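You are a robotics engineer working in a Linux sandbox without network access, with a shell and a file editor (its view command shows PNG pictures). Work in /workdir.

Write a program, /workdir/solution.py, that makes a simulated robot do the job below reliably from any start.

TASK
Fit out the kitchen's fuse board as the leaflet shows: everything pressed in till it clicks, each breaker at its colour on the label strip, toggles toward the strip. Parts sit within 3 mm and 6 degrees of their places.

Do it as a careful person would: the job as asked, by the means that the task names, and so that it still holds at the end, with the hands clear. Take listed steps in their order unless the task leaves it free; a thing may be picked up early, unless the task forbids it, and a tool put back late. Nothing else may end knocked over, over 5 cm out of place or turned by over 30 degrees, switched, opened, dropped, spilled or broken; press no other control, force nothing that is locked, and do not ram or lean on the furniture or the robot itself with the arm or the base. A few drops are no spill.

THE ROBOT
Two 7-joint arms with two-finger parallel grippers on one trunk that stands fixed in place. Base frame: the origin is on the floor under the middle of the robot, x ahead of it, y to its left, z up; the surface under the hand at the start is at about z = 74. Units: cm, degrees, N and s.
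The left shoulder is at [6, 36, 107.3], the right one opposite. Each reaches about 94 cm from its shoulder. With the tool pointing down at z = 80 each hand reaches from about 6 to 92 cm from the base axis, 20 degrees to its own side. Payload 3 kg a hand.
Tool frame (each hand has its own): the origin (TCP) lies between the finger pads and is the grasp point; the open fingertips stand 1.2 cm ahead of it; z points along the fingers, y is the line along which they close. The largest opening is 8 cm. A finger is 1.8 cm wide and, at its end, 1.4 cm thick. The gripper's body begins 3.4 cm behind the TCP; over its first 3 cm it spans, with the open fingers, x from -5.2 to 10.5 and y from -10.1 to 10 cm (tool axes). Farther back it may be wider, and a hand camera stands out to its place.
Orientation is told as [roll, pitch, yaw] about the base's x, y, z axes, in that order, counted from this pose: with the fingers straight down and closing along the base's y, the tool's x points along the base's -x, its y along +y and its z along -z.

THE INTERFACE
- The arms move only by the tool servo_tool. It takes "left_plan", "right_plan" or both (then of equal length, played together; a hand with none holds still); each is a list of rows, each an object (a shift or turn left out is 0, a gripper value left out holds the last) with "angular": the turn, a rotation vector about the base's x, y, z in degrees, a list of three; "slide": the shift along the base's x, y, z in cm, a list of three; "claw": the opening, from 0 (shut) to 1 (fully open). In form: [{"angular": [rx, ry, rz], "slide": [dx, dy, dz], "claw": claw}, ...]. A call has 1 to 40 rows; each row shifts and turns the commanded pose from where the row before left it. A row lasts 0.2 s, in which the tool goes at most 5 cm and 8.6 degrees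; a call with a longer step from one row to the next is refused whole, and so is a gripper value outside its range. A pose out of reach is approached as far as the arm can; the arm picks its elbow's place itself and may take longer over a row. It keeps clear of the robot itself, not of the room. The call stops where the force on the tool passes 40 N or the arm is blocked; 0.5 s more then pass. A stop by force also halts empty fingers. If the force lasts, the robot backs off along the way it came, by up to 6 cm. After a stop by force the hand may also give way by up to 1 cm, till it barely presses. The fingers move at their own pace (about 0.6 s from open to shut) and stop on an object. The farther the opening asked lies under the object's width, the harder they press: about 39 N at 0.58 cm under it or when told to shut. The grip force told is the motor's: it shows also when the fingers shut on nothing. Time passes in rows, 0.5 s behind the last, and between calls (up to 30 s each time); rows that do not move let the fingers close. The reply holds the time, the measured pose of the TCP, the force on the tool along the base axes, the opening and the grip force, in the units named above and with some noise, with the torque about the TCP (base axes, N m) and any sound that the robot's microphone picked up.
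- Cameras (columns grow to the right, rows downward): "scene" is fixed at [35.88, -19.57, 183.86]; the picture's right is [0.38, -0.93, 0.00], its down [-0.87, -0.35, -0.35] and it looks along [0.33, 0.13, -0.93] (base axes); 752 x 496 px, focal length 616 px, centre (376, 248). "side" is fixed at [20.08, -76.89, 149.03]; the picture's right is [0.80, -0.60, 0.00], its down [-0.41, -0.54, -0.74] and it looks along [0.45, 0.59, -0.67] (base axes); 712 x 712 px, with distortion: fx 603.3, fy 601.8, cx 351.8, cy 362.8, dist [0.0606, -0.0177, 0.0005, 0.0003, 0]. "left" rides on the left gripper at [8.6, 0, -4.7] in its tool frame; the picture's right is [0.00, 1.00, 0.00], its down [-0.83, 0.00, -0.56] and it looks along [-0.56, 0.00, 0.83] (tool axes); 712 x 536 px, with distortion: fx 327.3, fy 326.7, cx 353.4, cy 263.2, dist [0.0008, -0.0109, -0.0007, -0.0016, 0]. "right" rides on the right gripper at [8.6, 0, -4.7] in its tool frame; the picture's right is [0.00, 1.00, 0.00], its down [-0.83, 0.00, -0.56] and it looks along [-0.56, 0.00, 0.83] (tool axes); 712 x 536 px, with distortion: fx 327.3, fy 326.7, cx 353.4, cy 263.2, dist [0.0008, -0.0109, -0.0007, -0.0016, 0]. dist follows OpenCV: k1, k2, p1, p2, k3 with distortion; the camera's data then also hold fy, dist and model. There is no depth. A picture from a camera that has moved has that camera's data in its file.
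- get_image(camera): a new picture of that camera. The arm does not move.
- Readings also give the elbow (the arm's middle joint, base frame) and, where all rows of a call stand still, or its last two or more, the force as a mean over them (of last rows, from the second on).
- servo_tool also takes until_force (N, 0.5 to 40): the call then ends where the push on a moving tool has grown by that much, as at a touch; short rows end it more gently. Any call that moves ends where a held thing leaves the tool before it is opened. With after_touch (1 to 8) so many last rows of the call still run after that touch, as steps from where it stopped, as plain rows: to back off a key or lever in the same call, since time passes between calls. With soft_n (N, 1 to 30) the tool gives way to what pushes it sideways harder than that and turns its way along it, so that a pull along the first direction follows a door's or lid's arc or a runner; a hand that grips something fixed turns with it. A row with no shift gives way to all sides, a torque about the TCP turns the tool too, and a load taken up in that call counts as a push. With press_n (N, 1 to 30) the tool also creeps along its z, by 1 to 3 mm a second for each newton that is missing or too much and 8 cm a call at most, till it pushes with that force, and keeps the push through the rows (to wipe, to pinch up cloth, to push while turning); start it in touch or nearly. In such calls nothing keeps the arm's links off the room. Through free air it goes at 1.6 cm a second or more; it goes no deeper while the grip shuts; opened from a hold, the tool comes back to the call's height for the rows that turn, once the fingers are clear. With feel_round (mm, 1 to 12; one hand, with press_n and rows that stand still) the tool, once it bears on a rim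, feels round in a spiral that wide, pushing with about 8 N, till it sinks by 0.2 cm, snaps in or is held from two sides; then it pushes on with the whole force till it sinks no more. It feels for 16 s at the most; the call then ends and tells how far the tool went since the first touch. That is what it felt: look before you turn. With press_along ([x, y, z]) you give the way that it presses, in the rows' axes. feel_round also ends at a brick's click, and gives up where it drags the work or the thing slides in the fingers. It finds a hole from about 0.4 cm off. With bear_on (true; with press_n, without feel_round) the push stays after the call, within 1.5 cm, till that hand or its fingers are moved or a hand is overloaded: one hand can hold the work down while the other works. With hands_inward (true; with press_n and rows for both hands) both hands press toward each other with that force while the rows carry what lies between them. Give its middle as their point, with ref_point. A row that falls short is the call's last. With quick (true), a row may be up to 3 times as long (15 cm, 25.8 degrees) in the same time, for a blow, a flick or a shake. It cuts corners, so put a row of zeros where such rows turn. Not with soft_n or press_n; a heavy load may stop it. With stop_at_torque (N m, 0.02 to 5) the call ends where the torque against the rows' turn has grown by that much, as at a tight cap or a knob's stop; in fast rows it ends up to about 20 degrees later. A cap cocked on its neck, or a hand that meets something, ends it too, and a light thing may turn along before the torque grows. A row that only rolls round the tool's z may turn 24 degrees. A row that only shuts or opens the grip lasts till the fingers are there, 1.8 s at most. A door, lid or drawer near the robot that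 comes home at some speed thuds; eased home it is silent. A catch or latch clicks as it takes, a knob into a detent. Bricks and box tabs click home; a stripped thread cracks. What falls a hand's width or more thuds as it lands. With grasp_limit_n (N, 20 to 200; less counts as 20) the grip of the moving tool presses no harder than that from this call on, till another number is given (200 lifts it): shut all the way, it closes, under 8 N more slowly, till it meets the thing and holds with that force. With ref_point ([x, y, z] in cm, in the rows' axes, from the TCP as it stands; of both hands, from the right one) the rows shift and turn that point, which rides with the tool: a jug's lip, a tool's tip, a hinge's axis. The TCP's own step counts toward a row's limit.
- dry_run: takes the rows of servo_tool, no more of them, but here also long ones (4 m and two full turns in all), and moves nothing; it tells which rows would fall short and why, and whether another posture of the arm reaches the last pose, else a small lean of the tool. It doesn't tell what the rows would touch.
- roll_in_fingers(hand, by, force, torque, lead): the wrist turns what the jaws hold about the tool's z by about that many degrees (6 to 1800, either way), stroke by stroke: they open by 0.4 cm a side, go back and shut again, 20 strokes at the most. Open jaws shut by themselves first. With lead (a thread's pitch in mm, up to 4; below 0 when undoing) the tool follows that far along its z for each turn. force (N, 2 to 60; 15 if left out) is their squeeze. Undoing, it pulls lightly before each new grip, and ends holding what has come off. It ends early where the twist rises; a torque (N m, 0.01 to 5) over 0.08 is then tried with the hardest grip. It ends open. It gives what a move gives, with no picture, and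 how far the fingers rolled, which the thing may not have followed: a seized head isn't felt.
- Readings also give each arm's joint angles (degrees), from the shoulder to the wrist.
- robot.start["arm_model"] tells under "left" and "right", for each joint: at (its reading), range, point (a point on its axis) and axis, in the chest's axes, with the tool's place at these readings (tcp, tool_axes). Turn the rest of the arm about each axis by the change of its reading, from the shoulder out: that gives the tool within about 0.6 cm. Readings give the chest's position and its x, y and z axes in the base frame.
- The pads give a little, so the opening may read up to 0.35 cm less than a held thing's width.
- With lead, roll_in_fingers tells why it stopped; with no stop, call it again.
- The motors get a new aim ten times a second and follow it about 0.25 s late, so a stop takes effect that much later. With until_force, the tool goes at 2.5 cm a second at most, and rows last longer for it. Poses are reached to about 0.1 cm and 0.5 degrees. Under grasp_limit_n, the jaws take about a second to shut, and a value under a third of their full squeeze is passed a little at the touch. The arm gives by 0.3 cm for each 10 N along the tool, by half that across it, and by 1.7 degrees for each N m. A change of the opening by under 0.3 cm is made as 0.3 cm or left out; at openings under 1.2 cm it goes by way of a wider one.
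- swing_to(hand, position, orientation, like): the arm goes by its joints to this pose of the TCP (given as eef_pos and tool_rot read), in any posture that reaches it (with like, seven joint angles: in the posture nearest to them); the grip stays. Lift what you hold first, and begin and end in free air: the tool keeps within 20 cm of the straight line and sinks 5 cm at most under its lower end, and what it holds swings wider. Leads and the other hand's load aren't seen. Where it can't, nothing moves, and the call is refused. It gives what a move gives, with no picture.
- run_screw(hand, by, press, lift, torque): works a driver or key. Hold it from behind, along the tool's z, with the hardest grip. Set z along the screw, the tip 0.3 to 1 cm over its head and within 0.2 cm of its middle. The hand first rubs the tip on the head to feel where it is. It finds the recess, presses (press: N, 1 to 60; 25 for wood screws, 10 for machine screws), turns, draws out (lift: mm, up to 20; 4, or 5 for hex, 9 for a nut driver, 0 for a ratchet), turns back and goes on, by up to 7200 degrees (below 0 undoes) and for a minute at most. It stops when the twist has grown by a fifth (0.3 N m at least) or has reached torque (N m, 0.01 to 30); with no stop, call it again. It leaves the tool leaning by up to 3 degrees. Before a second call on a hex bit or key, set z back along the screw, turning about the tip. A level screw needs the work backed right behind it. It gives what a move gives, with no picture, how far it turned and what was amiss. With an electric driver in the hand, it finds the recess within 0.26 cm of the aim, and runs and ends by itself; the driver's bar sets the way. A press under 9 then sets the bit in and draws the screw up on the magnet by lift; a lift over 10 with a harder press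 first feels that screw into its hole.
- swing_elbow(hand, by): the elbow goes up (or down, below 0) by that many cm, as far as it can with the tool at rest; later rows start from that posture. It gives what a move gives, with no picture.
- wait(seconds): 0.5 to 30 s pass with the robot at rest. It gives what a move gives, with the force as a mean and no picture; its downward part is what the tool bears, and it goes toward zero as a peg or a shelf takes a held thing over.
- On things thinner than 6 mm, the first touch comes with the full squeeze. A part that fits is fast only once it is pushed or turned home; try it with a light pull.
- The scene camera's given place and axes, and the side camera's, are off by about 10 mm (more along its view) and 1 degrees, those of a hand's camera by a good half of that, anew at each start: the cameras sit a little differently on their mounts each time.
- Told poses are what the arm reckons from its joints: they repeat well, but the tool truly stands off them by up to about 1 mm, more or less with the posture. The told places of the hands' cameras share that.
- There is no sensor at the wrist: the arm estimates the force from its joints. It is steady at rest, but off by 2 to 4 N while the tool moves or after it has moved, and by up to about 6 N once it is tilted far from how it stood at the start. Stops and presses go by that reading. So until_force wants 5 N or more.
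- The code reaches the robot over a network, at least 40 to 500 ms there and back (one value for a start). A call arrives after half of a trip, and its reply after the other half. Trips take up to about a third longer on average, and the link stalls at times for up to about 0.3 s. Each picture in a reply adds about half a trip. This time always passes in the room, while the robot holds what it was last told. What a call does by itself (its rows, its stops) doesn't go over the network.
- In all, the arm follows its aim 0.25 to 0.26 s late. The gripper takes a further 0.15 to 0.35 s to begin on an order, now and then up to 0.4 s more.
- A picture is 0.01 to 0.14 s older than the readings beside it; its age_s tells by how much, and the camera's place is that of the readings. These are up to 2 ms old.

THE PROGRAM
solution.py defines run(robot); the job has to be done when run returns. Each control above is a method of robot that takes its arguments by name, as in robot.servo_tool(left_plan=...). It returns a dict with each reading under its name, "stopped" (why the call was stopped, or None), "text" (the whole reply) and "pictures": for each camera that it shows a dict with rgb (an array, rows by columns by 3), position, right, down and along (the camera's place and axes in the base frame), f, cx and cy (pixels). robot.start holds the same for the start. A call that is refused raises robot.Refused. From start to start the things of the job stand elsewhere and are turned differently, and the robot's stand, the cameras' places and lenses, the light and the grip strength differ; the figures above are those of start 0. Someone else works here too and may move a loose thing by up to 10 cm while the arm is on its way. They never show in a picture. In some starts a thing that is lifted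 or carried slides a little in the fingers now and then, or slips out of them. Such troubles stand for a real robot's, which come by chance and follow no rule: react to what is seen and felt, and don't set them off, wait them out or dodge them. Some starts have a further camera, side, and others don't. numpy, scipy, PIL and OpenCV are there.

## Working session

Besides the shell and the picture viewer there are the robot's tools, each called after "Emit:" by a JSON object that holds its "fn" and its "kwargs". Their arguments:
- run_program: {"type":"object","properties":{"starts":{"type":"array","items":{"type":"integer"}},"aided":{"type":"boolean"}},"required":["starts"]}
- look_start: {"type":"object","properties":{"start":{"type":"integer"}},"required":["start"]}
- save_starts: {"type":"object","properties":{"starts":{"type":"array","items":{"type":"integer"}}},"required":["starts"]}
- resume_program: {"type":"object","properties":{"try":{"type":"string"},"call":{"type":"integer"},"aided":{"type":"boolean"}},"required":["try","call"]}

Start 0 reads:
t: 0.0
left_eef_pos: [54.48, 28.7, 105.56]
left_tool_rot: [0.0, 0.0, 0.0]
left_ft_force: [0.0, 0.0, 0.0]
left_ft_torque: [0.0, 0.0, 0.0]
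left_opening: 7.99
left_finger_force: 0.0
left_joint angles: [5.0, -8.7, 3.5, 131.0, 0.6, 57.7, 8.1]
left_elbow: [9.31, 35.21, 139.81]
right_eef_pos: [63.14, -20.81, 102.29]
right_tool_rot: [0.0, 0.0, 0.0]
right_ft_force: [0.0, 0.0, 0.0]
right_ft_torque: [0.0, 0.0, 0.0]
right_opening: 7.99
right_finger_force: 0.1
right_joint angles: [10.6, 10.1, 4.5, 113.0, -1.0, 57.0, 15.6]
right_elbow: [19.29, -32.91, 137.0]
chest position: [-0.0, 0.0, 107.3]
chest axes: [[1.0, 0.0, 0.0], [0.0, 1.0, 0.0], [0.0, 0.0, 1.0]]
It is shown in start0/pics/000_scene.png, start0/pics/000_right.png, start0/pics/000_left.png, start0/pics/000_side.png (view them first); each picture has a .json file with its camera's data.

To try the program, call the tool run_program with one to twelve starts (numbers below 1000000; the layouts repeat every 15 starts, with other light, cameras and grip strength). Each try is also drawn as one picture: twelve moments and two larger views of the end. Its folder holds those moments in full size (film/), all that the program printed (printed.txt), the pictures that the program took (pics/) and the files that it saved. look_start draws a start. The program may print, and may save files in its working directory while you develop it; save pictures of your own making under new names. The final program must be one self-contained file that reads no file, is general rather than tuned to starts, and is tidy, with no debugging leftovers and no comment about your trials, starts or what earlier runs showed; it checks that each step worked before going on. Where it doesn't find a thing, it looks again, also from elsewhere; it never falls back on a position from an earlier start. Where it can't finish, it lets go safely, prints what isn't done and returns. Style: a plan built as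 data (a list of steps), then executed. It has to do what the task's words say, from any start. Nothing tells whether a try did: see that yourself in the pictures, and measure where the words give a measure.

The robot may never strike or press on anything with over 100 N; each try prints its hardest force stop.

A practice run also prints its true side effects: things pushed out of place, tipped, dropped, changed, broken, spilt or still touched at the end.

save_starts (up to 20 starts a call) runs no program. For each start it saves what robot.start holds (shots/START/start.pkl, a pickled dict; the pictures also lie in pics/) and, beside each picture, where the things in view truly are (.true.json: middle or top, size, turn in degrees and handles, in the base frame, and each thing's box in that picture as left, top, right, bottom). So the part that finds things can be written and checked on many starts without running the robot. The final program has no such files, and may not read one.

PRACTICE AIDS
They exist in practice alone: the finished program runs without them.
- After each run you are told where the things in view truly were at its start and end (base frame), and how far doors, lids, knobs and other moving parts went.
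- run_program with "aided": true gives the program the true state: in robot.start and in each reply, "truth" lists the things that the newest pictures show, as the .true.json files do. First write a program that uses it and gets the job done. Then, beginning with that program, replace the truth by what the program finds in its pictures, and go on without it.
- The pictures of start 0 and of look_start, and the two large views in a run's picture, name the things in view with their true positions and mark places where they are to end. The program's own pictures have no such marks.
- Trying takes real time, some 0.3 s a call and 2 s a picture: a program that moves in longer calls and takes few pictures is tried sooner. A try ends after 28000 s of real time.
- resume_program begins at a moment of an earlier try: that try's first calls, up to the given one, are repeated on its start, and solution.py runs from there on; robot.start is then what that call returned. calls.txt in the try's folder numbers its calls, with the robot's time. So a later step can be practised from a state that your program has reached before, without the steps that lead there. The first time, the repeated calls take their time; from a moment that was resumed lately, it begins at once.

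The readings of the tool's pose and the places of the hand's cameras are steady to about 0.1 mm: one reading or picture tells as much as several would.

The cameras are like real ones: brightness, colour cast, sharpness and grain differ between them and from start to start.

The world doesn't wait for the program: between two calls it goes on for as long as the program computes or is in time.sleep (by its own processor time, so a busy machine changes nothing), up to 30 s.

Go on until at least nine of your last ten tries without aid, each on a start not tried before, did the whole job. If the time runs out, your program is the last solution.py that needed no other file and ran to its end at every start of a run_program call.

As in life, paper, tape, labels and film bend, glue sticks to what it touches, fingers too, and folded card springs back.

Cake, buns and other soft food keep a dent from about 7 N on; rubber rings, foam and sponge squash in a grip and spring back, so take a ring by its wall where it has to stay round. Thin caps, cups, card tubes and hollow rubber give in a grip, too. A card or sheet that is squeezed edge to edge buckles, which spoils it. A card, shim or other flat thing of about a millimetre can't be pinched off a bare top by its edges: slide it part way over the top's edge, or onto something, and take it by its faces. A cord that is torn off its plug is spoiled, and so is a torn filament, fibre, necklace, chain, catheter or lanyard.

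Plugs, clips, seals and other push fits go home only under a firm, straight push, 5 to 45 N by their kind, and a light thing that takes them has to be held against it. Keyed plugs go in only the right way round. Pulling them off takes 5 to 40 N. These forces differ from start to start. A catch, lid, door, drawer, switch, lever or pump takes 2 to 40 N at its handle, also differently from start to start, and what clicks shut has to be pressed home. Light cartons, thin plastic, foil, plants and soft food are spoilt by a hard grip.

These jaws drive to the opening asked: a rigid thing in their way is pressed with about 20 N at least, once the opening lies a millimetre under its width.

```bash
cd /workdir; ls -laR . | head -60; for f in start0/pics/*.json; do echo $f; cat $f; echo; done; nproc; free -g; python3 -c "import cv2, numpy, scipy; print(cv2.__version__, numpy.__version__, scipy.__version__)"
```

```text
.:
total 16
drwxr-xr-x  4 agent agent 4096 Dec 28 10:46 .
drwxr-xr-x 22 root  root  4096 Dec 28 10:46 ..
drwxr-xr-x  2 agent agent 4096 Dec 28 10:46 pics
drwxr-xr-x  3 agent agent 4096 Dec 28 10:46 start0

./pics:
total 8
drwxr-xr-x 2 agent agent 4096 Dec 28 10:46 .
drwxr-xr-x 4 agent agent 4096 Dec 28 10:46 ..

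./start0:
total 12
drwxr-xr-x 3 agent agent 4096 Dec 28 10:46 .
drwxr-xr-x 4 agent agent 4096 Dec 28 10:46 ..
drwxr-xr-x 2 agent agent 4096 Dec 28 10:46 pics

./start0/pics:
total 2352
drwxr-xr-x 2 agent agent   4096 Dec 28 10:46 .
drwxr-xr-x 3 agent agent   4096 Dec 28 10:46 ..
-rw-r--r-- 1 agent agent    275 Jan  1  1970 000_left.json
-rw-r--r-- 1 agent agent 454217 Jan  1  1970 000_left.png
-rw-r--r-- 1 agent agent    276 Jan  1  1970 000_right.json
-rw-r--r-- 1 agent agent 497608 Jan  1  1970 000_right.png
-rw-r--r-- 1 agent agent    196 Jan  1  1970 000_scene.json
-rw-r--r-- 1 agent agent 631796 Jan  1  1970 000_scene.png
-rw-r--r-- 1 agent agent    275 Jan  1  1970 000_side.json
-rw-r--r-- 1 agent agent 794225 Jan  1  1970 000_side.png
start0/pics/000_left.json
{"position": [45.95, 28.72, 110.33], "right": [-0.0004, 1.0, -0.0006], "down": [0.8269, 0.0006, 0.5622], "along": [0.5622, -0.0003, -0.8269], "f": 327.3, "cx": 353.4, "cy": 263.2, "fy": 326.7, "dist": [0.0008, -0.0109, -0.0007, -0.0016, 0], "model": "radial", "age_s": 0.105}
start0/pics/000_right.json
{"position": [54.54, -20.84, 107.07], "right": [-0.0001, 1.0, -0.0007], "down": [0.8268, 0.0004, 0.5626], "along": [0.5626, -0.0005, -0.8268], "f": 327.3, "cx": 353.4, "cy": 263.2, "fy": 326.7, "dist": [0.0008, -0.0109, -0.0007, -0.0016, 0], "model": "radial", "age_s": 0.094}
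start0/pics/000_scene.json
{"position": [35.88, -19.57, 183.86], "right": [0.3788, -0.9255, 0.0], "down": [-0.8652, -0.3541, -0.355], "along": [0.3286, 0.1345, -0.9349], "f": 616.0, "cx": 376.0, "cy": 248.0, "age_s": 0.111}
start0/pics/000_side.json
{"position": [20.08, -76.89, 149.03], "right": [0.7979, -0.6028, 0.0], "down": [-0.4064, -0.5379, -0.7386], "along": [0.4452, 0.5893, -0.6741], "f": 603.3, "cx": 351.8, "cy": 362.8, "fy": 601.8, "dist": [0.0606, -0.0177, 0.0005, 0.0003, 0], "model": "radial", "age_s": 0.084}
2
               total        used        free      shared  buff/cache   available
Mem:               3           0           3           0           0           3
Swap:              0           0           0
4.12.0 2.3.5 1.16.1
```

View /workdir/start0/pics/000_scene.png

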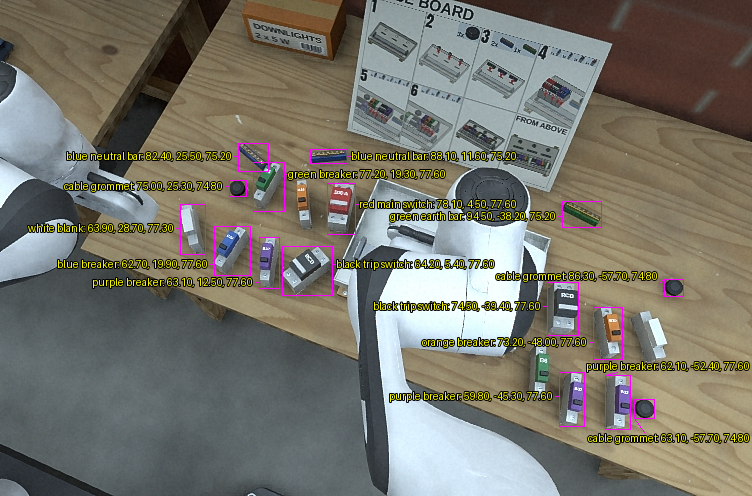

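View /workdir/start0/pics/000_right.png

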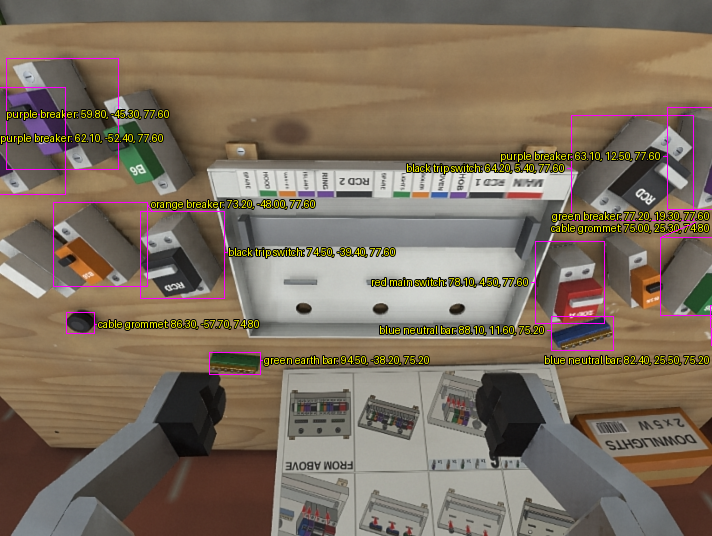

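View /workdir/start0/pics/000_left.png

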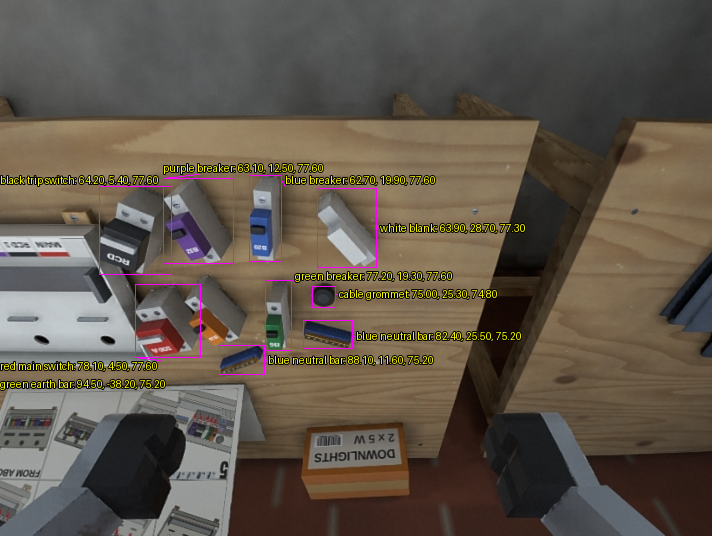

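View /workdir/start0/pics/000_side.png

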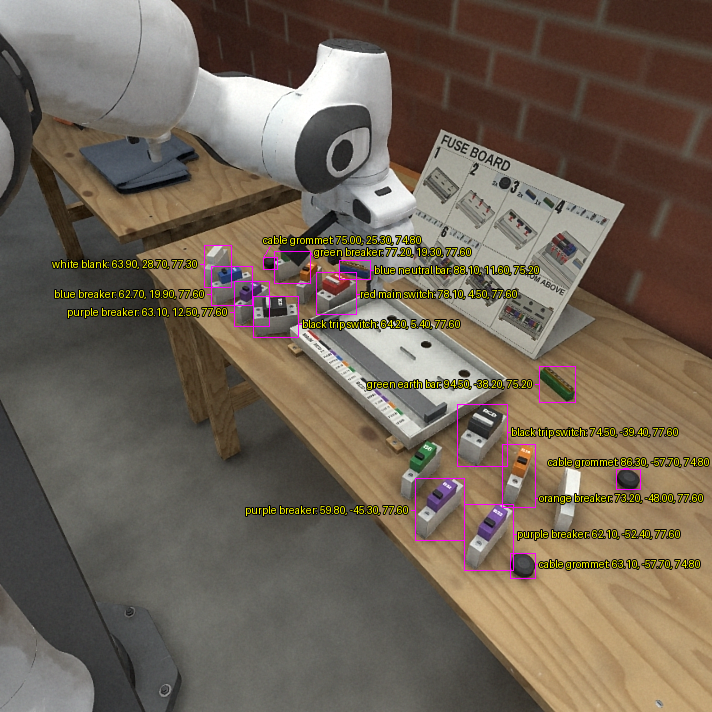

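Emit:
{"fn": "save_starts", "kwargs": {"starts": [0,1,2,3,4,5,6,7,8,9,10,11,12,13,14]}}

```text
shots/0: start.pkl, pics/000_scene.true.json, pics/000_right.true.json, pics/000_left.true.json, pics/000_side.true.json
shots/1: start.pkl, pics/000_scene.true.json, pics/000_right.true.json, pics/000_left.true.json, pics/000_side.true.json
shots/2: start.pkl, pics/000_scene.true.json, pics/000_right.true.json, pics/000_left.true.json, pics/000_side.true.json
shots/3: start.pkl, pics/000_scene.true.json, pics/000_right.true.json, pics/000_left.true.json, pics/000_side.true.json
shots/4: start.pkl, pics/000_scene.true.json, pics/000_right.true.json, pics/000_left.true.json, pics/000_side.true.json
shots/5: start.pkl, pics/000_scene.true.json, pics/000_right.true.json, pics/000_left.true.json, pics/000_side.true.json
shots/6: start.pkl, pics/000_scene.true.json, pics/000_right.true.json, pics/000_left.true.json, pics/000_side.true.json
shots/7: start.pkl, pics/000_scene.true.json, pics/000_right.true.json, pics/000_left.true.json, pics/000_side.true.json
shots/8: start.pkl, pics/000_scene.true.json, pics/000_right.true.json, pics/000_left.true.json, pics/000_side.true.json
shots/9: start.pkl, pics/000_scene.true.json, pics/000_right.true.json, pics/000_left.true.json, pics/000_side.true.json
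shots/10: start.pkl, pics/000_scene.true.json, pics/000_right.true.json, pics/000_left.true.json, pics/000_side.true.json
shots/11: start.pkl, pics/000_scene.true.json, pics/000_right.true.json, pics/000_left.true.json, pics/000_side.true.json
shots/12: start.pkl, pics/000_scene.true.json, pics/000_right.true.json, pics/000_left.true.json, pics/000_side.true.json
shots/13: start.pkl, pics/000_scene.true.json, pics/000_right.true.json, pics/000_left.true.json, pics/000_side.true.json
shots/14: start.pkl, pics/000_scene.true.json, pics/000_right.true.json, pics/000_left.true.json, pics/000_side.true.json
```

```bash
cd /workdir; ls shots/0 shots/0/pics; cat shots/0/pics/000_scene.true.json; echo; cat shots/0/pics/000_right.true.json; echo; python3 -c "
import pickle
s=pickle.load(open('shots/0/start.pkl','rb'))
for k,v in s.items():
    if k=='pictures':
        for c,p in v.items(): print(c,{a:(b if a!='rgb' else b.shape) for a,b in p.items()})
    else: print(k,repr(v))
"
```

```text
shots/0:
pics
start.pkl

shots/0/pics:
000_left.json
000_left.png
000_left.true.json
000_right.json
000_right.png
000_right.true.json
000_scene.json
000_scene.png
000_scene.true.json
000_side.json
000_side.png
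000_side.true.json
{"time_s": 0.0, "things": [{"name": "cable grommet", "centre": [75.0, 25.3, 74.8], "size": [3.0, 3.0, 1.7], "yaw": -89.0, "tilt": 0, "foot_top_z": [74.0, 75.7], "box": [229, 180, 246, 196]}, {"name": "cable grommet", "centre": [63.1, -57.7, 74.8], "size": [3.0, 3.0, 1.7], "yaw": -113.0, "tilt": 0, "foot_top_z": [74.0, 75.7], "box": [634, 399, 654, 418]}, {"name": "cable grommet", "centre": [86.3, -57.7, 74.8], "size": [3.0, 3.0, 1.7], "yaw": -99.0, "tilt": 0, "foot_top_z": [74.0, 75.7], "box": [664, 279, 683, 296]}, {"name": "green earth bar", "centre": [94.5, -38.2, 75.2], "size": [7.0, 1.4, 2.5], "yaw": -99.0, "tilt": 0, "foot_top_z": [74.0, 76.5], "box": [562, 201, 601, 227]}, {"name": "blue neutral bar", "centre": [88.1, 11.6, 75.2], "size": [7.0, 1.4, 2.5], "yaw": -63.0, "tilt": 0, "foot_top_z": [74.0, 76.5], "box": [310, 149, 347, 163]}, {"name": "blue neutral bar", "centre": [82.4, 25.5, 75.2], "size": [7.0, 1.4, 2.5], "yaw": -110.0, "tilt": 0, "foot_top_z": [74.0, 76.5], "box": [238, 143, 268, 171]}, {"name": "red main switch", "centre": [78.1, 4.5, 77.6], "size": [3.6, 8.2, 7.3], "yaw": -78.0, "tilt": 0, "foot_top_z": [74.0, 81.3], "box": [327, 183, 355, 234]}, {"name": "black trip switch", "centre": [64.2, 5.4, 77.6], "size": [3.6, 8.2, 7.3], "yaw": -118.0, "tilt": 0, "foot_top_z": [74.0, 81.3], "box": [282, 246, 332, 295]}, {"name": "purple breaker", "centre": [59.8, -45.3, 77.6], "size": [1.8, 8.2, 7.3], "yaw": -81.0, "tilt": 0, "foot_top_z": [74.0, 81.3], "box": [559, 372, 584, 426]}, {"name": "blue breaker", "centre": [62.7, 19.9, 77.6], "size": [1.8, 8.2, 7.3], "yaw": -96.0, "tilt": 0, "foot_top_z": [74.0, 81.3], "box": [214, 226, 250, 275]}, {"name": "orange breaker", "centre": [73.2, -48.0, 77.6], "size": [1.8, 8.2, 7.3], "yaw": -65.0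, "tilt": 0, "foot_top_z": [74.0, 81.3], "box": [593, 307, 622, 359]}, {"name": "green breaker", "centre": [77.2, 19.3, 77.6], "size": [1.8, 8.2, 7.3], "yaw": -92.0, "tilt": 0, "foot_top_z": [74.0, 81.3], "box": [253, 162, 284, 211]}, {"name": "white blank", "centre": [63.9, 28.7, 77.3], "size": [1.8, 8.2, 6.6], "yaw": -53.0, "tilt": 0, "foot_top_z": [74.0, 80.6], "box": [180, 204, 205, 254]}, {"name": "black trip switch", "centre": [74.5, -39.4, 77.6], "size": [3.6, 8.2, 7.3], "yaw": -75.0, "tilt": 0, "foot_top_z": [74.0, 81.3], "box": [547, 282, 578, 335]}, {"name": "purple breaker", "centre": [63.1, 12.5, 77.6], "size": [1.8, 8.2, 7.3], "yaw": -73.0, "tilt": 0, "foot_top_z": [74.0, 81.3], "box": [259, 237, 279, 288]}, {"name": "purple breaker", "centre": [62.1, -52.4, 77.6], "size": [1.8, 8.2, 7.3], "yaw": -78.0, "tilt": 0, "foot_top_z": [74.0, 81.3], "box": [605, 375, 630, 429]}]}
{"time_s": 0.0, "things": [{"name": "cable grommet", "centre": [75.0, 25.3, 74.8], "size": [3.0, 3.0, 1.7], "yaw": -89.0, "tilt": 0, "foot_top_z": [74.0, 75.7], "box": [718, 245, 730, 269]}, {"name": "cable grommet", "centre": [63.1, -57.7, 74.8], "size": [3.0, 3.0, 1.7], "yaw": -113.0, "tilt": 0, "foot_top_z": [74.0, 75.7]}, {"name": "cable grommet", "centre": [86.3, -57.7, 74.8], "size": [3.0, 3.0, 1.7], "yaw": -99.0, "tilt": 0, "foot_top_z": [74.0, 75.7], "box": [66, 312, 94, 333]}, {"name": "green earth bar", "centre": [94.5, -38.2, 75.2], "size": [7.0, 1.4, 2.5], "yaw": -99.0, "tilt": 0, "foot_top_z": [74.0, 76.5], "box": [209, 352, 260, 374]}, {"name": "blue neutral bar", "centre": [88.1, 11.6, 75.2], "size": [7.0, 1.4, 2.5], "yaw": -63.0, "tilt": 0, "foot_top_z": [74.0, 76.5], "box": [551, 316, 613, 350]}, {"name": "blue neutral bar", "centre": [82.4, 25.5, 75.2], "size": [7.0, 1.4,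 2.5], "yaw": -110.0, "tilt": 0, "foot_top_z": [74.0, 76.5], "box": [710, 305, 726, 318]}, {"name": "red main switch", "centre": [78.1, 4.5, 77.6], "size": [3.6, 8.2, 7.3], "yaw": -78.0, "tilt": 0, "foot_top_z": [74.0, 81.3], "box": [535, 241, 604, 323]}, {"name": "black trip switch", "centre": [64.2, 5.4, 77.6], "size": [3.6, 8.2, 7.3], "yaw": -118.0, "tilt": 0, "foot_top_z": [74.0, 81.3], "box": [571, 115, 693, 220]}, {"name": "purple breaker", "centre": [59.8, -45.3, 77.6], "size": [1.8, 8.2, 7.3], "yaw": -81.0, "tilt": 0, "foot_top_z": [74.0, 81.3], "box": [6, 58, 118, 169]}, {"name": "blue breaker", "centre": [62.7, 19.9, 77.6], "size": [1.8, 8.2, 7.3], "yaw": -96.0, "tilt": 0, "foot_top_z": [74.0, 81.3]}, {"name": "orange breaker", "centre": [73.2, -48.0, 77.6], "size": [1.8, 8.2, 7.3], "yaw": -65.0, "tilt": 0, "foot_top_z": [74.0, 81.3], "box": [53, 202, 147, 286]}, {"name": "green breaker", "centre": [77.2, 19.3, 77.6], "size": [1.8, 8.2, 7.3], "yaw": -92.0, "tilt": 0, "foot_top_z": [74.0, 81.3], "box": [660, 237, 730, 315]}, {"name": "white blank", "centre": [63.9, 28.7, 77.3], "size": [1.8, 8.2, 6.6], "yaw": -53.0, "tilt": 0, "foot_top_z": [74.0, 80.6]}, {"name": "black trip switch", "centre": [74.5, -39.4, 77.6], "size": [3.6, 8.2, 7.3], "yaw": -75.0, "tilt": 0, "foot_top_z": [74.0, 81.3], "box": [140, 211, 224, 298]}, {"name": "purple breaker", "centre": [63.1, 12.5, 77.6], "size": [1.8, 8.2, 7.3], "yaw": -73.0, "tilt": 0, "foot_top_z": [74.0, 81.3], "box": [667, 107, 729, 209]}, {"name": "purple breaker", "centre": [62.1, -52.4, 77.6], "size": [1.8, 8.2, 7.3], "yaw": -78.0, "tilt": 0, "foot_top_z": [74.0, 81.3], "box": [-27, 87, 65, 194]}]}
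stopped None
text 't: 0.0\nleft_eef_pos: [54.48, 28.7, 105.56]\nleft_tool_rot: [0.0, 0.0, 0.0]\nleft_ft_force: [0.0, 0.0, 0.0]\nleft_ft_torque: [0.0, 0.0, 0.0]\nleft_opening: 7.99\nleft_finger_force: 0.0\nleft_joint angles: [5.0, -8.7, 3.5, 131.0, 0.6, 57.7, 8.1]\nleft_elbow: [9.31, 35.21, 139.81]\nright_eef_pos: [63.14, -20.81, 102.29]\nright_tool_rot: [0.0, 0.0, 0.0]\nright_ft_force: [0.0, 0.0, 0.0]\nright_ft_torque: [0.0, 0.0, 0.0]\nright_opening: 7.99\nright_finger_force: 0.1\nright_joint angles: [10.6, 10.1, 4.5, 113.0, -1.0, 57.0, 15.6]\nright_elbow: [19.29, -32.91, 137.0]\nchest position: [-0.0, 0.0, 107.3]\nchest axes: [[1.0, 0.0, 0.0], [0.0, 1.0, 0.0], [0.0, 0.0, 1.0]]'
t 0.0
left_eef_pos [54.48, 28.7, 105.56]
left_tool_rot [0.0, 0.0, 0.0]
left_ft_force [0.0, 0.0, 0.0]
left_ft_torque [0.0, 0.0, 0.0]
left_opening 7.99
left_finger_force 0.0
left_joint angles [5.0, -8.7, 3.5, 131.0, 0.6, 57.7, 8.1]
left_elbow [9.31, 35.21, 139.81]
right_eef_pos [63.14, -20.81, 102.29]
right_tool_rot [0.0, 0.0, 0.0]
right_ft_force [0.0, 0.0, 0.0]
right_ft_torque [0.0, 0.0, 0.0]
right_opening 7.99
right_finger_force 0.1
right_joint angles [10.6, 10.1, 4.5, 113.0, -1.0, 57.0, 15.6]
right_elbow [19.29, -32.91, 137.0]
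chest position [-0.0, 0.0, 107.3]
chest axes [[1.0, 0.0, 0.0], [0.0, 1.0, 0.0], [0.0, 0.0, 1.0]]
scene {'position': array([ 35.88, -19.57, 183.86]), 'right': array([ 0.3788, -0.9255,  0.    ]), 'down': array([-0.8652, -0.3541, -0.355 ]), 'along': array([ 0.3286,  0.1345, -0.9349]), 'f': 616.0, 'cx': 376.0, 'cy': 248.0, 'age_s': 0.111, 'rgb': (496, 752, 3)}
right {'position': array([ 54.54, -20.84, 107.07]), 'right': array([-1.e-04,  1.e+00, -7.e-04]), 'down': array([8.268e-01, 4.000e-04, 5.626e-01]), 'along': array([ 5.626e-01, -5.000e-04, -8.268e-01]), 'f': 327.3, 'cx': 353.4, 'cy': 263.2, 'fy': 326.7, 'dist': array([ 0.0008, -0.0109, -0.0007, -0.0016,  0.    ]), 'model': 'radial', 'age_s': 0.094, 'rgb': (536, 712, 3)}
left {'position': array([ 45.95,  28.72, 110.33]), 'right': array([-4.e-04,  1.e+00, -6.e-04]), 'down': array([8.269e-01, 6.000e-04, 5.622e-01]), 'along': array([ 5.622e-01, -3.000e-04, -8.269e-01]), 'f': 327.3, 'cx': 353.4, 'cy': 263.2, 'fy': 326.7, 'dist': array([ 0.0008, -0.0109, -0.0007, -0.0016,  0.    ]), 'model': 'radial', 'age_s': 0.105, 'rgb': (536, 712, 3)}
side {'position': array([ 20.08, -76.89, 149.03]), 'right': array([ 0.7979, -0.6028,  0.    ]), 'down': array([-0.4064, -0.5379, -0.7386]), 'along': array([ 0.4452,  0.5893, -0.6741]), 'f': 603.3, 'cx': 351.8, 'cy': 362.8, 'fy': 601.8, 'dist': array([ 0.0606, -0.0177,  0.0005,  0.0003,  0.    ]), 'model': 'radial', 'age_s': 0.084, 'rgb': (712, 712, 3)}
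arm_model {'left': {'at': [4.95, -8.73, 3.49, 130.96, 0.63, 57.75, 8.06], 'range': [[-164.0, 164.0], [-99.0, 99.0], [-164.0, 164.0], [6.0, 174.0], [-164.0, 164.0], [-33.0, 179.0], [-209.0, 119.0]], 'point': [[6.0, 36.0, 0.0], [6.0, 36.0, 0.0], [1.22, 36.41, 31.23], [9.29, 35.21, 32.48], [45.79, 29.95, 18.97], [45.79, 29.95, 18.97], [54.5, 28.71, 8.27]], 'axis': [[0.0, 0.0, -1.0], [0.0864, 0.9963, 0.0], [0.1511, -0.0131, -0.9884], [0.1461, 0.9892, 0.0092], [-0.8373, 0.1187, 0.5337], [0.1403, 0.9901, 0.0], [0.0, 0.0, 1.0]], 'slides': [False, False, False, False, False, False, False], 'tcp': [54.5, 28.71, -1.73], 'tool_axes': [[-1.0, 0.0001, 0.0], [0.0001, 1.0, 0.0], [0.0, 0.0, -1.0]]}, 'right': {'at': [10.61, 10.05, 4.5, 112.97, -0.96, 56.99, 15.58], 'range': [[-164.0, 164.0], [-99.0, 99.0], [-164.0, 164.0], [6.0, 174.0], [-164.0, 164.0], [-33.0, 179.0], [-209.0, 119.0]], 'point': [[6.0, -36.0, 0.0], [6.0, -36.0, 0.0], [11.42, -34.98, 31.12], [19.26, -32.86, 29.68], [54.65, -23.15, 15.69], [54.65, -23.15, 15.69], [63.14, -20.79, 4.99]], 'axis': [[0.0, 0.0, 1.0], [-0.1841, 0.9829, 0.0], [0.1715, 0.0321, 0.9847], [-0.2594, 0.9657, 0.0137], [0.8081, 0.2248, -0.5445], [-0.2683, 0.9634, -0.0004], [0.0005, -0.0003, -1.0]], 'slides': [False, False, False, False, False, False, False], 'tcp': [63.14, -20.8, -5.01], 'tool_axes': [[-1.0, 0.0003, -0.0005], [0.0003, 1.0, -0.0003], [0.0005, -0.0003, -1.0]]}}
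```

```bash
cd /workdir; mkdir -p v; python3 -c "
import pickle,cv2,numpy as np,json
ims=[]
for i in range(15):
    s=pickle.load(open(f'shots/{i}/start.pkl','rb'))
    im=s['pictures']['scene']['rgb'][:,:,::-1].copy()
    print(i,im.shape,{k:(p['rgb'].shape,p['f']) for k,p in s['pictures'].items()},s['left_eef_pos'],s['right_eef_pos'],s['pictures']['scene']['position'])
    im=cv2.resize(im,(752,496))
    cv2.putText(im,str(i),(10,30),0,1,(0,255,255),2)
    ims.append(im)
ims.append(ims[0]*0)
for k in range(4):
    cv2.imwrite(f'v/scenes{k}.png',np.vstack([np.hstack(ims[4*k:4*k+2]),np.hstack(ims[4*k+2:4*k+4])]))
"
```

```text
0 (496, 752, 3) {'scene': ((496, 752, 3), 616.0), 'right': ((536, 712, 3), 327.3), 'left': ((536, 712, 3), 327.3), 'side': ((712, 712, 3), 603.3)} [54.48, 28.7, 105.56] [63.14, -20.81, 102.29] [ 35.88 -19.57 183.86]
1 (496, 752, 3) {'scene': ((496, 752, 3), 654.1), 'right': ((536, 712, 3), 327.3), 'left': ((536, 712, 3), 327.3), 'side': ((712, 712, 3), 920.8)} [53.31, 21.7, 105.17] [46.04, -72.4, 99.12] [ 47.15  -7.27 192.56]
2 (496, 752, 3) {'scene': ((496, 752, 3), 681.4), 'right': ((536, 712, 3), 327.3), 'left': ((536, 712, 3), 327.3), 'side': ((712, 712, 3), 666.0)} [60.81, 22.08, 103.45] [60.68, -29.47, 109.75] [ 24.68 -30.1  216.89]
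3 (496, 752, 3) {'scene': ((496, 752, 3), 451.7), 'right': ((536, 712, 3), 327.3), 'left': ((536, 712, 3), 327.3), 'side': ((712, 712, 3), 689.7)} [46.68, 22.72, 103.88] [55.9, -26.29, 101.13] [ 40.57 -26.69 184.17]
4 (496, 752, 3) {'scene': ((496, 752, 3), 452.2), 'right': ((536, 712, 3), 327.3), 'left': ((536, 712, 3), 327.3), 'side': ((712, 712, 3), 916.2)} [57.33, 29.6, 103.76] [37.87, -63.33, 99.8] [ 44.52 -20.97 188.26]
5 (496, 752, 3) {'scene': ((496, 752, 3), 646.3), 'right': ((536, 712, 3), 327.3), 'left': ((536, 712, 3), 327.3), 'side': ((712, 712, 3), 576.4)} [57.13, 25.77, 101.47] [63.62, -27.19, 107.95] [ 23.37 -31.79 212.19]
6 (496, 752, 3) {'scene': ((496, 752, 3), 407.7), 'right': ((536, 712, 3), 327.3), 'left': ((536, 712, 3), 327.3), 'side': ((712, 712, 3), 694.1)} [56.11, 21.95, 106.17] [56.52, -26.91, 106.14] [ 42.93 -44.73 183.31]
7 (496, 752, 3) {'scene': ((496, 752, 3), 604.4), 'right': ((536, 712, 3), 327.3), 'left': ((536, 712, 3), 327.3), 'side': ((712, 712, 3), 647.4)} [52.17, 20.81, 101.19] [56.85, -22.81, 107.87] [ 19.52 -44.57 214.96]
8 (496, 752, 3) {'scene': ((496, 752, 3), 609.9), 'right': ((536, 712, 3), 327.3), 'left': ((536, 712, 3), 327.3), 'side': ((712, 712, 3), 661.0)} [60.45, 26.97, 107.33] [57.69, -19.71, 99.54] [ 45.66  -8.61 184.57]
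9 (496, 752, 3) {'scene': ((496, 752, 3), 432.3), 'right': ((536, 712, 3), 327.3), 'left': ((536, 712, 3), 327.3), 'side': ((712, 712, 3), 628.3)} [61.88, 18.96, 101.88] [49.66, -25.94, 108.74] [ 47.   -33.34 183.42]
10 (496, 752, 3) {'scene': ((496, 752, 3), 440.2), 'right': ((536, 712, 3), 327.3), 'left': ((536, 712, 3), 327.3), 'side': ((712, 712, 3), 599.4)} [57.3, 21.16, 99.11] [55.87, -23.88, 105.72] [ 39.45 -41.72 183.02]
11 (496, 752, 3) {'scene': ((496, 752, 3), 580.2), 'right': ((536, 712, 3), 327.3), 'left': ((536, 712, 3), 327.3), 'side': ((712, 712, 3), 960.9)} [58.05, 30.75, 100.53] [54.96, -27.4, 108.17] [ 73.36  -3.43 190.34]
12 (496, 752, 3) {'scene': ((496, 752, 3), 681.4), 'right': ((536, 712, 3), 327.3), 'left': ((536, 712, 3), 327.3), 'side': ((712, 712, 3), 618.0)} [59.62, 28.97, 102.01] [52.03, -23.93, 101.61] [ 24.16 -24.64 218.74]
13 (496, 752, 3) {'scene': ((496, 752, 3), 470.8), 'right': ((536, 712, 3), 327.3), 'left': ((536, 712, 3), 327.3), 'side': ((712, 712, 3), 675.4)} [55.23, 30.94, 105.54] [65.28, -24.18, 102.72] [ 38.84 -34.25 185.85]
14 (496, 752, 3) {'scene': ((496, 752, 3), 470.6), 'right': ((536, 712, 3), 327.3), 'left': ((536, 712, 3), 327.3), 'side': ((712, 712, 3), 664.7)} [57.13, 18.97, 100.05] [53.81, -17.95, 104.78] [ 57.49 -19.28 189.26]
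```

View /workdir/v/scenes0.png

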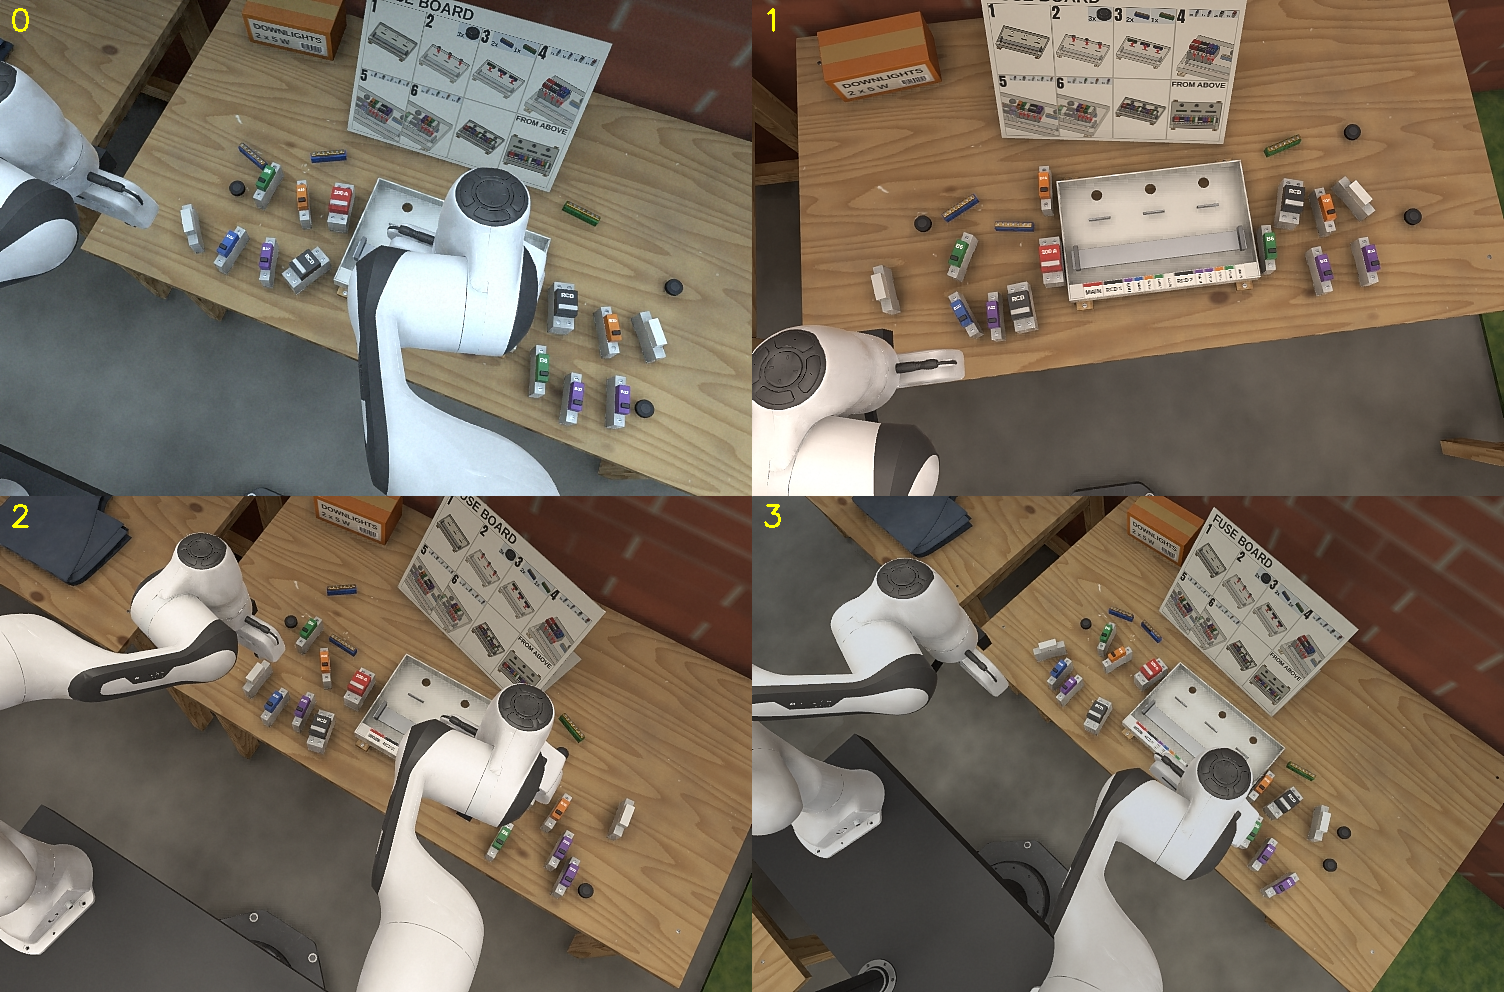

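View /workdir/v/scenes1.png

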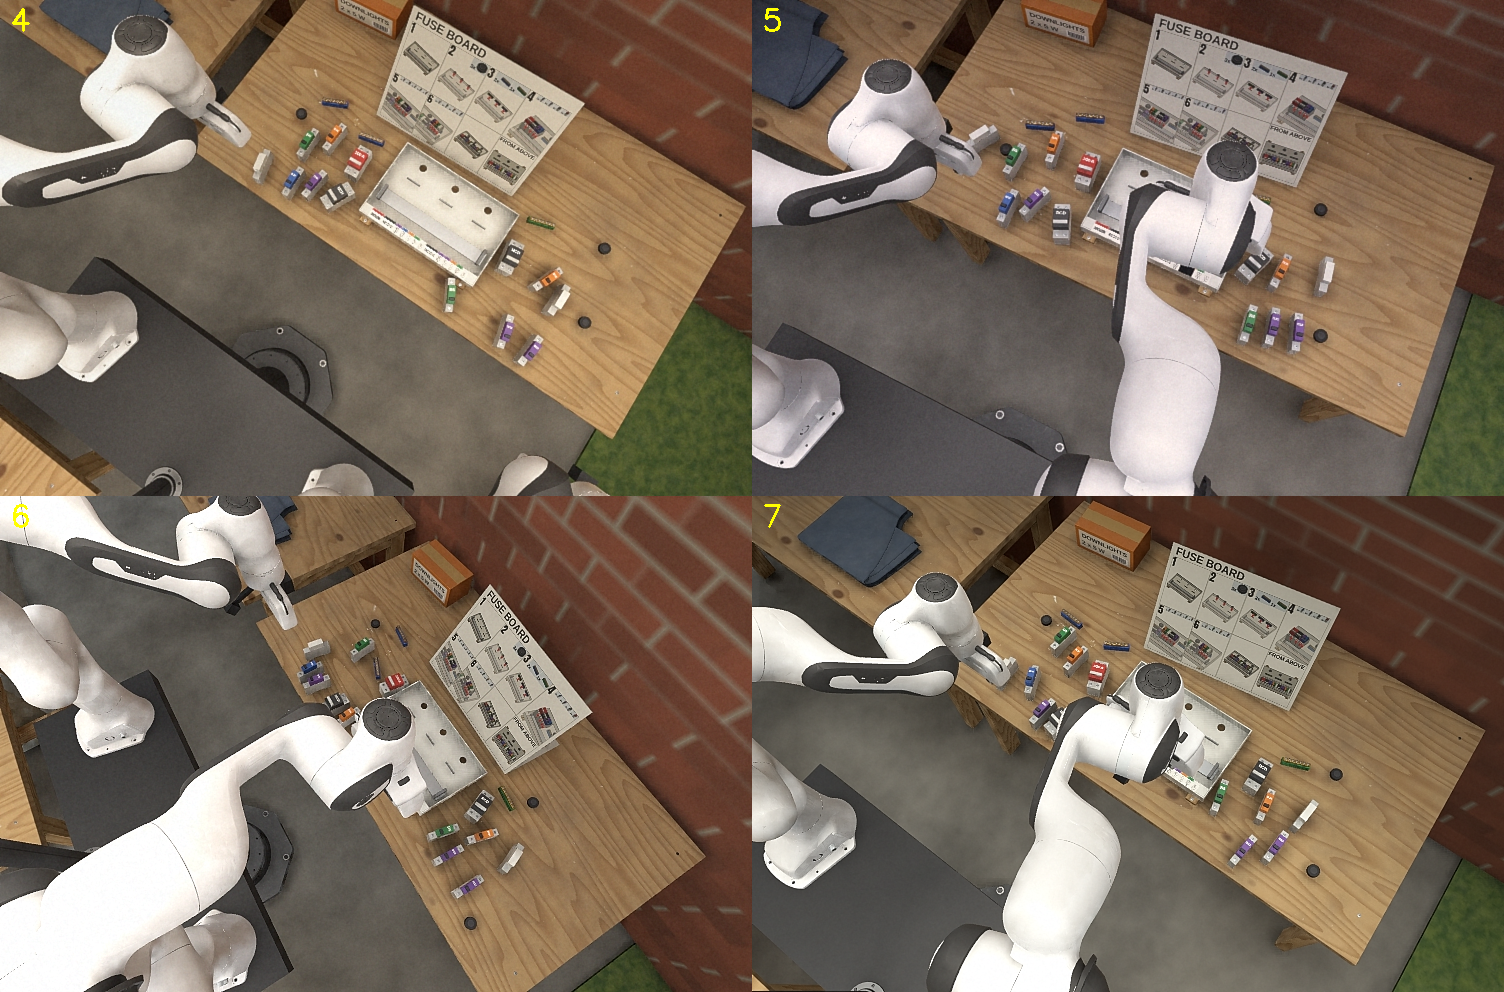

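```bash
cd /workdir; python3 -c "
import json,glob
from collections import defaultdict
for i in range(15):
    seen={}
    for f in glob.glob(f'shots/{i}/pics/*.true.json'):
        for t in json.load(open(f))['things']:
            seen[(t['name'],tuple(t['centre']))]=t
    print(i,len(seen),' | '.join(f\"{k[0][:9]} {t['centre'][0]:.0f},{t['centre'][1]:.0f},{t['yaw']:.0f}\" for k,t in sorted(seen.items())))
    ks=set()
    for t in seen.values(): ks|=set(t.keys())
print(ks, set((t['name'],tuple(t['size']),tuple(t['foot_top_z'])) for t in seen.values()))
"
python3 -c "
import json,glob
for i in range(15):
    print(i,set(t['foot_top_z'][0] for t in json.load(open(f'/workdir/shots/{i}/pics/000_scene.true.json'))['things']))
"
```

```text
0 16 black tri 64,5,-118 | black tri 74,-39,-75 | blue brea 63,20,-96 | blue neut 82,26,-110 | blue neut 88,12,-63 | cable gro 63,-58,-113 | cable gro 75,25,-89 | cable gro 86,-58,-99 | green bre 77,19,-92 | green ear 94,-38,-99 | orange br 73,-48,-65 | purple br 60,-45,-81 | purple br 62,-52,-78 | purple br 63,12,-73 | red main  78,4,-78 | white bla 64,29,-53
1 16 black tri 64,8,-85 | black tri 77,-42,-107 | blue brea 64,18,-67 | blue neut 79,9,-98 | blue neut 84,18,-62 | cable gro 72,-64,-126 | cable gro 82,25,-105 | cable gro 90,-57,-74 | green bre 74,18,-116 | green ear 89,-43,-73 | orange br 75,-47,-85 | purple br 63,13,-90 | purple br 64,-45,-85 | purple br 65,-53,-88 | red main  72,2,-90 | white bla 70,32,-80
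2 16 black tri 61,6,-77 | black tri 73,-38,-86 | blue brea 60,18,-91 | blue neut 82,14,-94 | blue neut 94,22,-54 | cable gro 60,-58,-119 | cable gro 80,28,-96 | cable gro 84,-40,-52 | green bre 79,21,-92 | green ear 91,-40,-114 | orange br 71,-45,-95 | purple br 60,-53,-90 | purple br 63,12,-81 | purple br 64,-49,-91 | red main  74,5,-87 | white bla 64,25,-92
3 16 black tri 61,6,-75 | black tri 75,-42,-102 | blue brea 63,21,-83 | blue neut 87,22,-71 | blue neut 89,12,-97 | cable gro 72,-59,-77 | cable gro 78,27,-72 | cable gro 80,-57,-101 | green bre 78,19,-70 | green ear 85,-41,-78 | orange br 75,-35,-89 | purple br 60,-53,-108 | purple br 62,16,-88 | purple br 62,-46,-86 | red main  79,4,-101 | white bla 66,28,-120
4 16 black tri 64,6,-114 | black tri 76,-38,-82 | blue brea 61,18,-86 | blue neut 82,9,-76 | blue neut 85,23,-65 | cable gro 73,-62,-92 | cable gro 78,28,-97 | cable gro 92,-57,-118 | green bre 71,21,-87 | green ear 88,-40,-72 | orange br 76,-48,-112 | purple br 59,-54,-95 | purple br 59,-46,-77 | purple br 63,13,-94 | red main  74,7,-85 | white bla 60,27,-76
5 16 black tri 63,4,-65 | black tri 73,-39,-110 | blue brea 61,17,-86 | blue neut 84,21,-69 | blue neut 91,11,-70 | cable gro 65,-58,-86 | cable gro 74,26,-90 | cable gro 93,-48,-96 | green bre 72,21,-89 | green ear 89,-33,-77 | orange br 74,-45,-94 | purple br 62,-48,-80 | purple br 63,-53,-74 | purple br 65,12,-107 | red main  77,5,-83 | white bla 74,31,-117
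6 16 black tri 60,6,-92 | black tri 79,-40,-70 | blue brea 59,20,-89 | blue neut 78,12,-114 | blue neut 91,18,-100 | cable gro 60,-63,-118 | cable gro 86,26,-91 | cable gro 92,-47,-94 | green bre 77,19,-82 | green ear 87,-42,-99 | orange br 74,-47,-106 | purple br 59,15,-97 | purple br 64,-55,-90 | purple br 64,-46,-94 | red main  79,3,-98 | white bla 65,26,-98
7 16 black tri 60,6,-102 | black tri 77,-41,-88 | blue brea 65,20,-66 | blue neut 87,24,-95 | blue neut 87,9,-60 | cable gro 65,-64,-126 | cable gro 82,30,-94 | cable gro 89,-57,-85 | green bre 79,21,-94 | green ear 86,-47,-69 | orange br 71,-47,-81 | purple br 59,-48,-96 | purple br 59,12,-94 | purple br 64,-54,-93 | red main  76,6,-70 | white bla 63,27,-83
8 16 black tri 60,2,-101 | black tri 74,-41,-101 | blue brea 64,20,-94 | blue neut 82,7,-77 | blue neut 83,24,-115 | cable gro 60,-59,-51 | cable gro 73,30,-82 | cable gro 94,-43,-85 | green bre 70,8,-98 | green ear 86,-47,-73 | orange br 76,-48,-72 | purple br 62,16,-98 | purple br 63,-50,-89 | purple br 72,-60,-62 | red main  75,3,-86 | white bla 65,27,-70
9 16 black tri 62,2,-90 | black tri 78,-42,-101 | blue brea 63,19,-117 | blue neut 86,6,-64 | blue neut 92,20,-74 | cable gro 68,-60,-73 | cable gro 70,12,-87 | cable gro 82,-56,-62 | green bre 73,18,-74 | green ear 93,-44,-93 | orange br 61,-35,-117 | purple br 59,12,-85 | purple br 61,-46,-91 | purple br 62,-54,-71 | red main  73,4,-112 | white bla 63,29,-63
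10 16 black tri 59,6,-89 | black tri 73,-41,-80 | blue brea 64,18,-83 | blue neut 72,10,-94 | blue neut 86,23,-112 | cable gro 68,-66,-78 | cable gro 74,-47,-97 | cable gro 76,30,-52 | green bre 75,17,-98 | green ear 84,-38,-117 | orange br 82,-50,-90 | purple br 61,12,-108 | purple br 63,-54,-89 | purple br 63,-49,-110 | red main  76,2,-91 | white bla 63,24,-98
11 16 black tri 62,4,-92 | black tri 76,-40,-92 | blue brea 59,21,-83 | blue neut 84,22,-109 | blue neut 86,6,-96 | cable gro 68,-64,-82 | cable gro 77,26,-105 | cable gro 87,-46,-77 | green bre 74,21,-84 | green ear 83,-43,-88 | orange br 75,-47,-88 | purple br 60,15,-80 | purple br 62,-48,-71 | purple br 63,-53,-101 | red main  79,6,-75 | white bla 65,30,-95
12 16 black tri 62,4,-53 | black tri 76,-41,-64 | blue brea 63,20,-89 | blue neut 84,7,-73 | blue neut 90,17,-99 | cable gro 65,-61,-94 | cable gro 84,19,-80 | cable gro 86,-58,-101 | green bre 76,19,-96 | green ear 87,-39,-98 | orange br 72,-48,-94 | purple br 59,-54,-105 | purple br 61,-46,-84 | purple br 63,14,-105 | red main  73,8,-98 | white bla 65,30,-98
13 16 black tri 64,17,-91 | black tri 76,-30,-89 | blue brea 64,28,-81 | blue neut 90,16,-104 | blue neut 90,30,-95 | cable gro 71,-56,-119 | cable gro 85,33,-77 | cable gro 91,-47,-101 | green bre 77,28,-83 | green ear 86,-32,-109 | orange br 77,-36,-88 | purple br 60,-39,-95 | purple br 62,23,-92 | purple br 71,-48,-80 | red main  74,15,-74 | white bla 61,35,-72
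14 16 black tri 60,2,-82 | black tri 77,-39,-95 | blue brea 62,8,-107 | blue neut 81,18,-97 | blue neut 84,5,-74 | cable gro 73,-54,-91 | cable gro 77,-60,-69 | cable gro 78,29,-119 | green bre 74,20,-78 | green ear 94,-37,-106 | orange br 76,-46,-80 | purple br 59,-48,-95 | purple br 62,15,-81 | purple br 65,-53,-99 | red main  72,7,-84 | white bla 66,26,-102
{'tilt', 'size', 'centre', 'box', 'yaw', 'name', 'foot_top_z'} {('purple breaker', (1.8, 8.2, 7.3), (74.0, 81.3)), ('blue breaker', (1.8, 8.2, 7.3), (74.0, 81.3)), ('cable grommet', (3.0, 3.0, 1.7), (74.0, 75.7)), ('red main switch', (3.6, 8.2, 7.3), (74.0, 81.3)), ('black trip switch', (3.6, 8.2, 7.3), (74.0, 81.3)), ('green breaker', (1.8, 8.2, 7.3), (74.0, 81.3)), ('blue neutral bar', (7.0, 1.4, 2.5), (74.0, 76.5)), ('white blank', (1.8, 8.2, 6.6), (74.0, 80.6)), ('orange breaker', (1.8, 8.2, 7.3), (74.0, 81.3)), ('green earth bar', (7.0, 1.4, 2.5), (74.0, 76.5))}
0 {74.0}
1 {74.0}
2 {74.0}
3 {74.0}
4 {74.0}
5 {74.0}
6 {74.0}
7 {74.0}
8 {74.0}
9 {74.0}
10 {74.0}
11 {74.0}
12 {74.0}
13 {74.0}
14 {74.0}
```

Emit:
{"fn": "look_start", "kwargs": {"start": 1}}

```text
t: 0.0
left_eef_pos: [53.31, 21.7, 105.17]
left_tool_rot: [-0.1, -0.1, 0.0]
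left_ft_force: [0.0, 0.0, 0.0]
left_ft_torque: [0.0, 0.0, 0.0]
left_opening: 8.01
left_finger_force: 0.0
left_joint angles: [9.9, -7.9, 6.7, 130.6, 1.2, 57.1, 15.9]
left_elbow: [9.51, 34.41, 139.69]
right_eef_pos: [46.04, -72.4, 99.12]
right_tool_rot: [0.0, 0.0, 0.0]
right_ft_force: [0.0, 0.0, 0.0]
right_ft_torque: [0.0, 0.0, 0.0]
right_opening: 8.01
right_finger_force: 0.1
right_joint angles: [-42.0, 4.3, -0.3, 125.7, 0.0, 50.0, -42.3]
right_elbow: [13.81, -43.1, 138.19]
chest position: [0.0, 0.01, 107.29]
chest axes: [[1.0, 0.0, 0.0], [0.0, 1.0, 0.0], [0.0, 0.0, 1.0]]
pictures: runs/002_start1/pics/000_scene.png, runs/002_start1/pics/000_right.png, runs/002_start1/pics/000_left.png, runs/002_start1/pics/000_side.png
```

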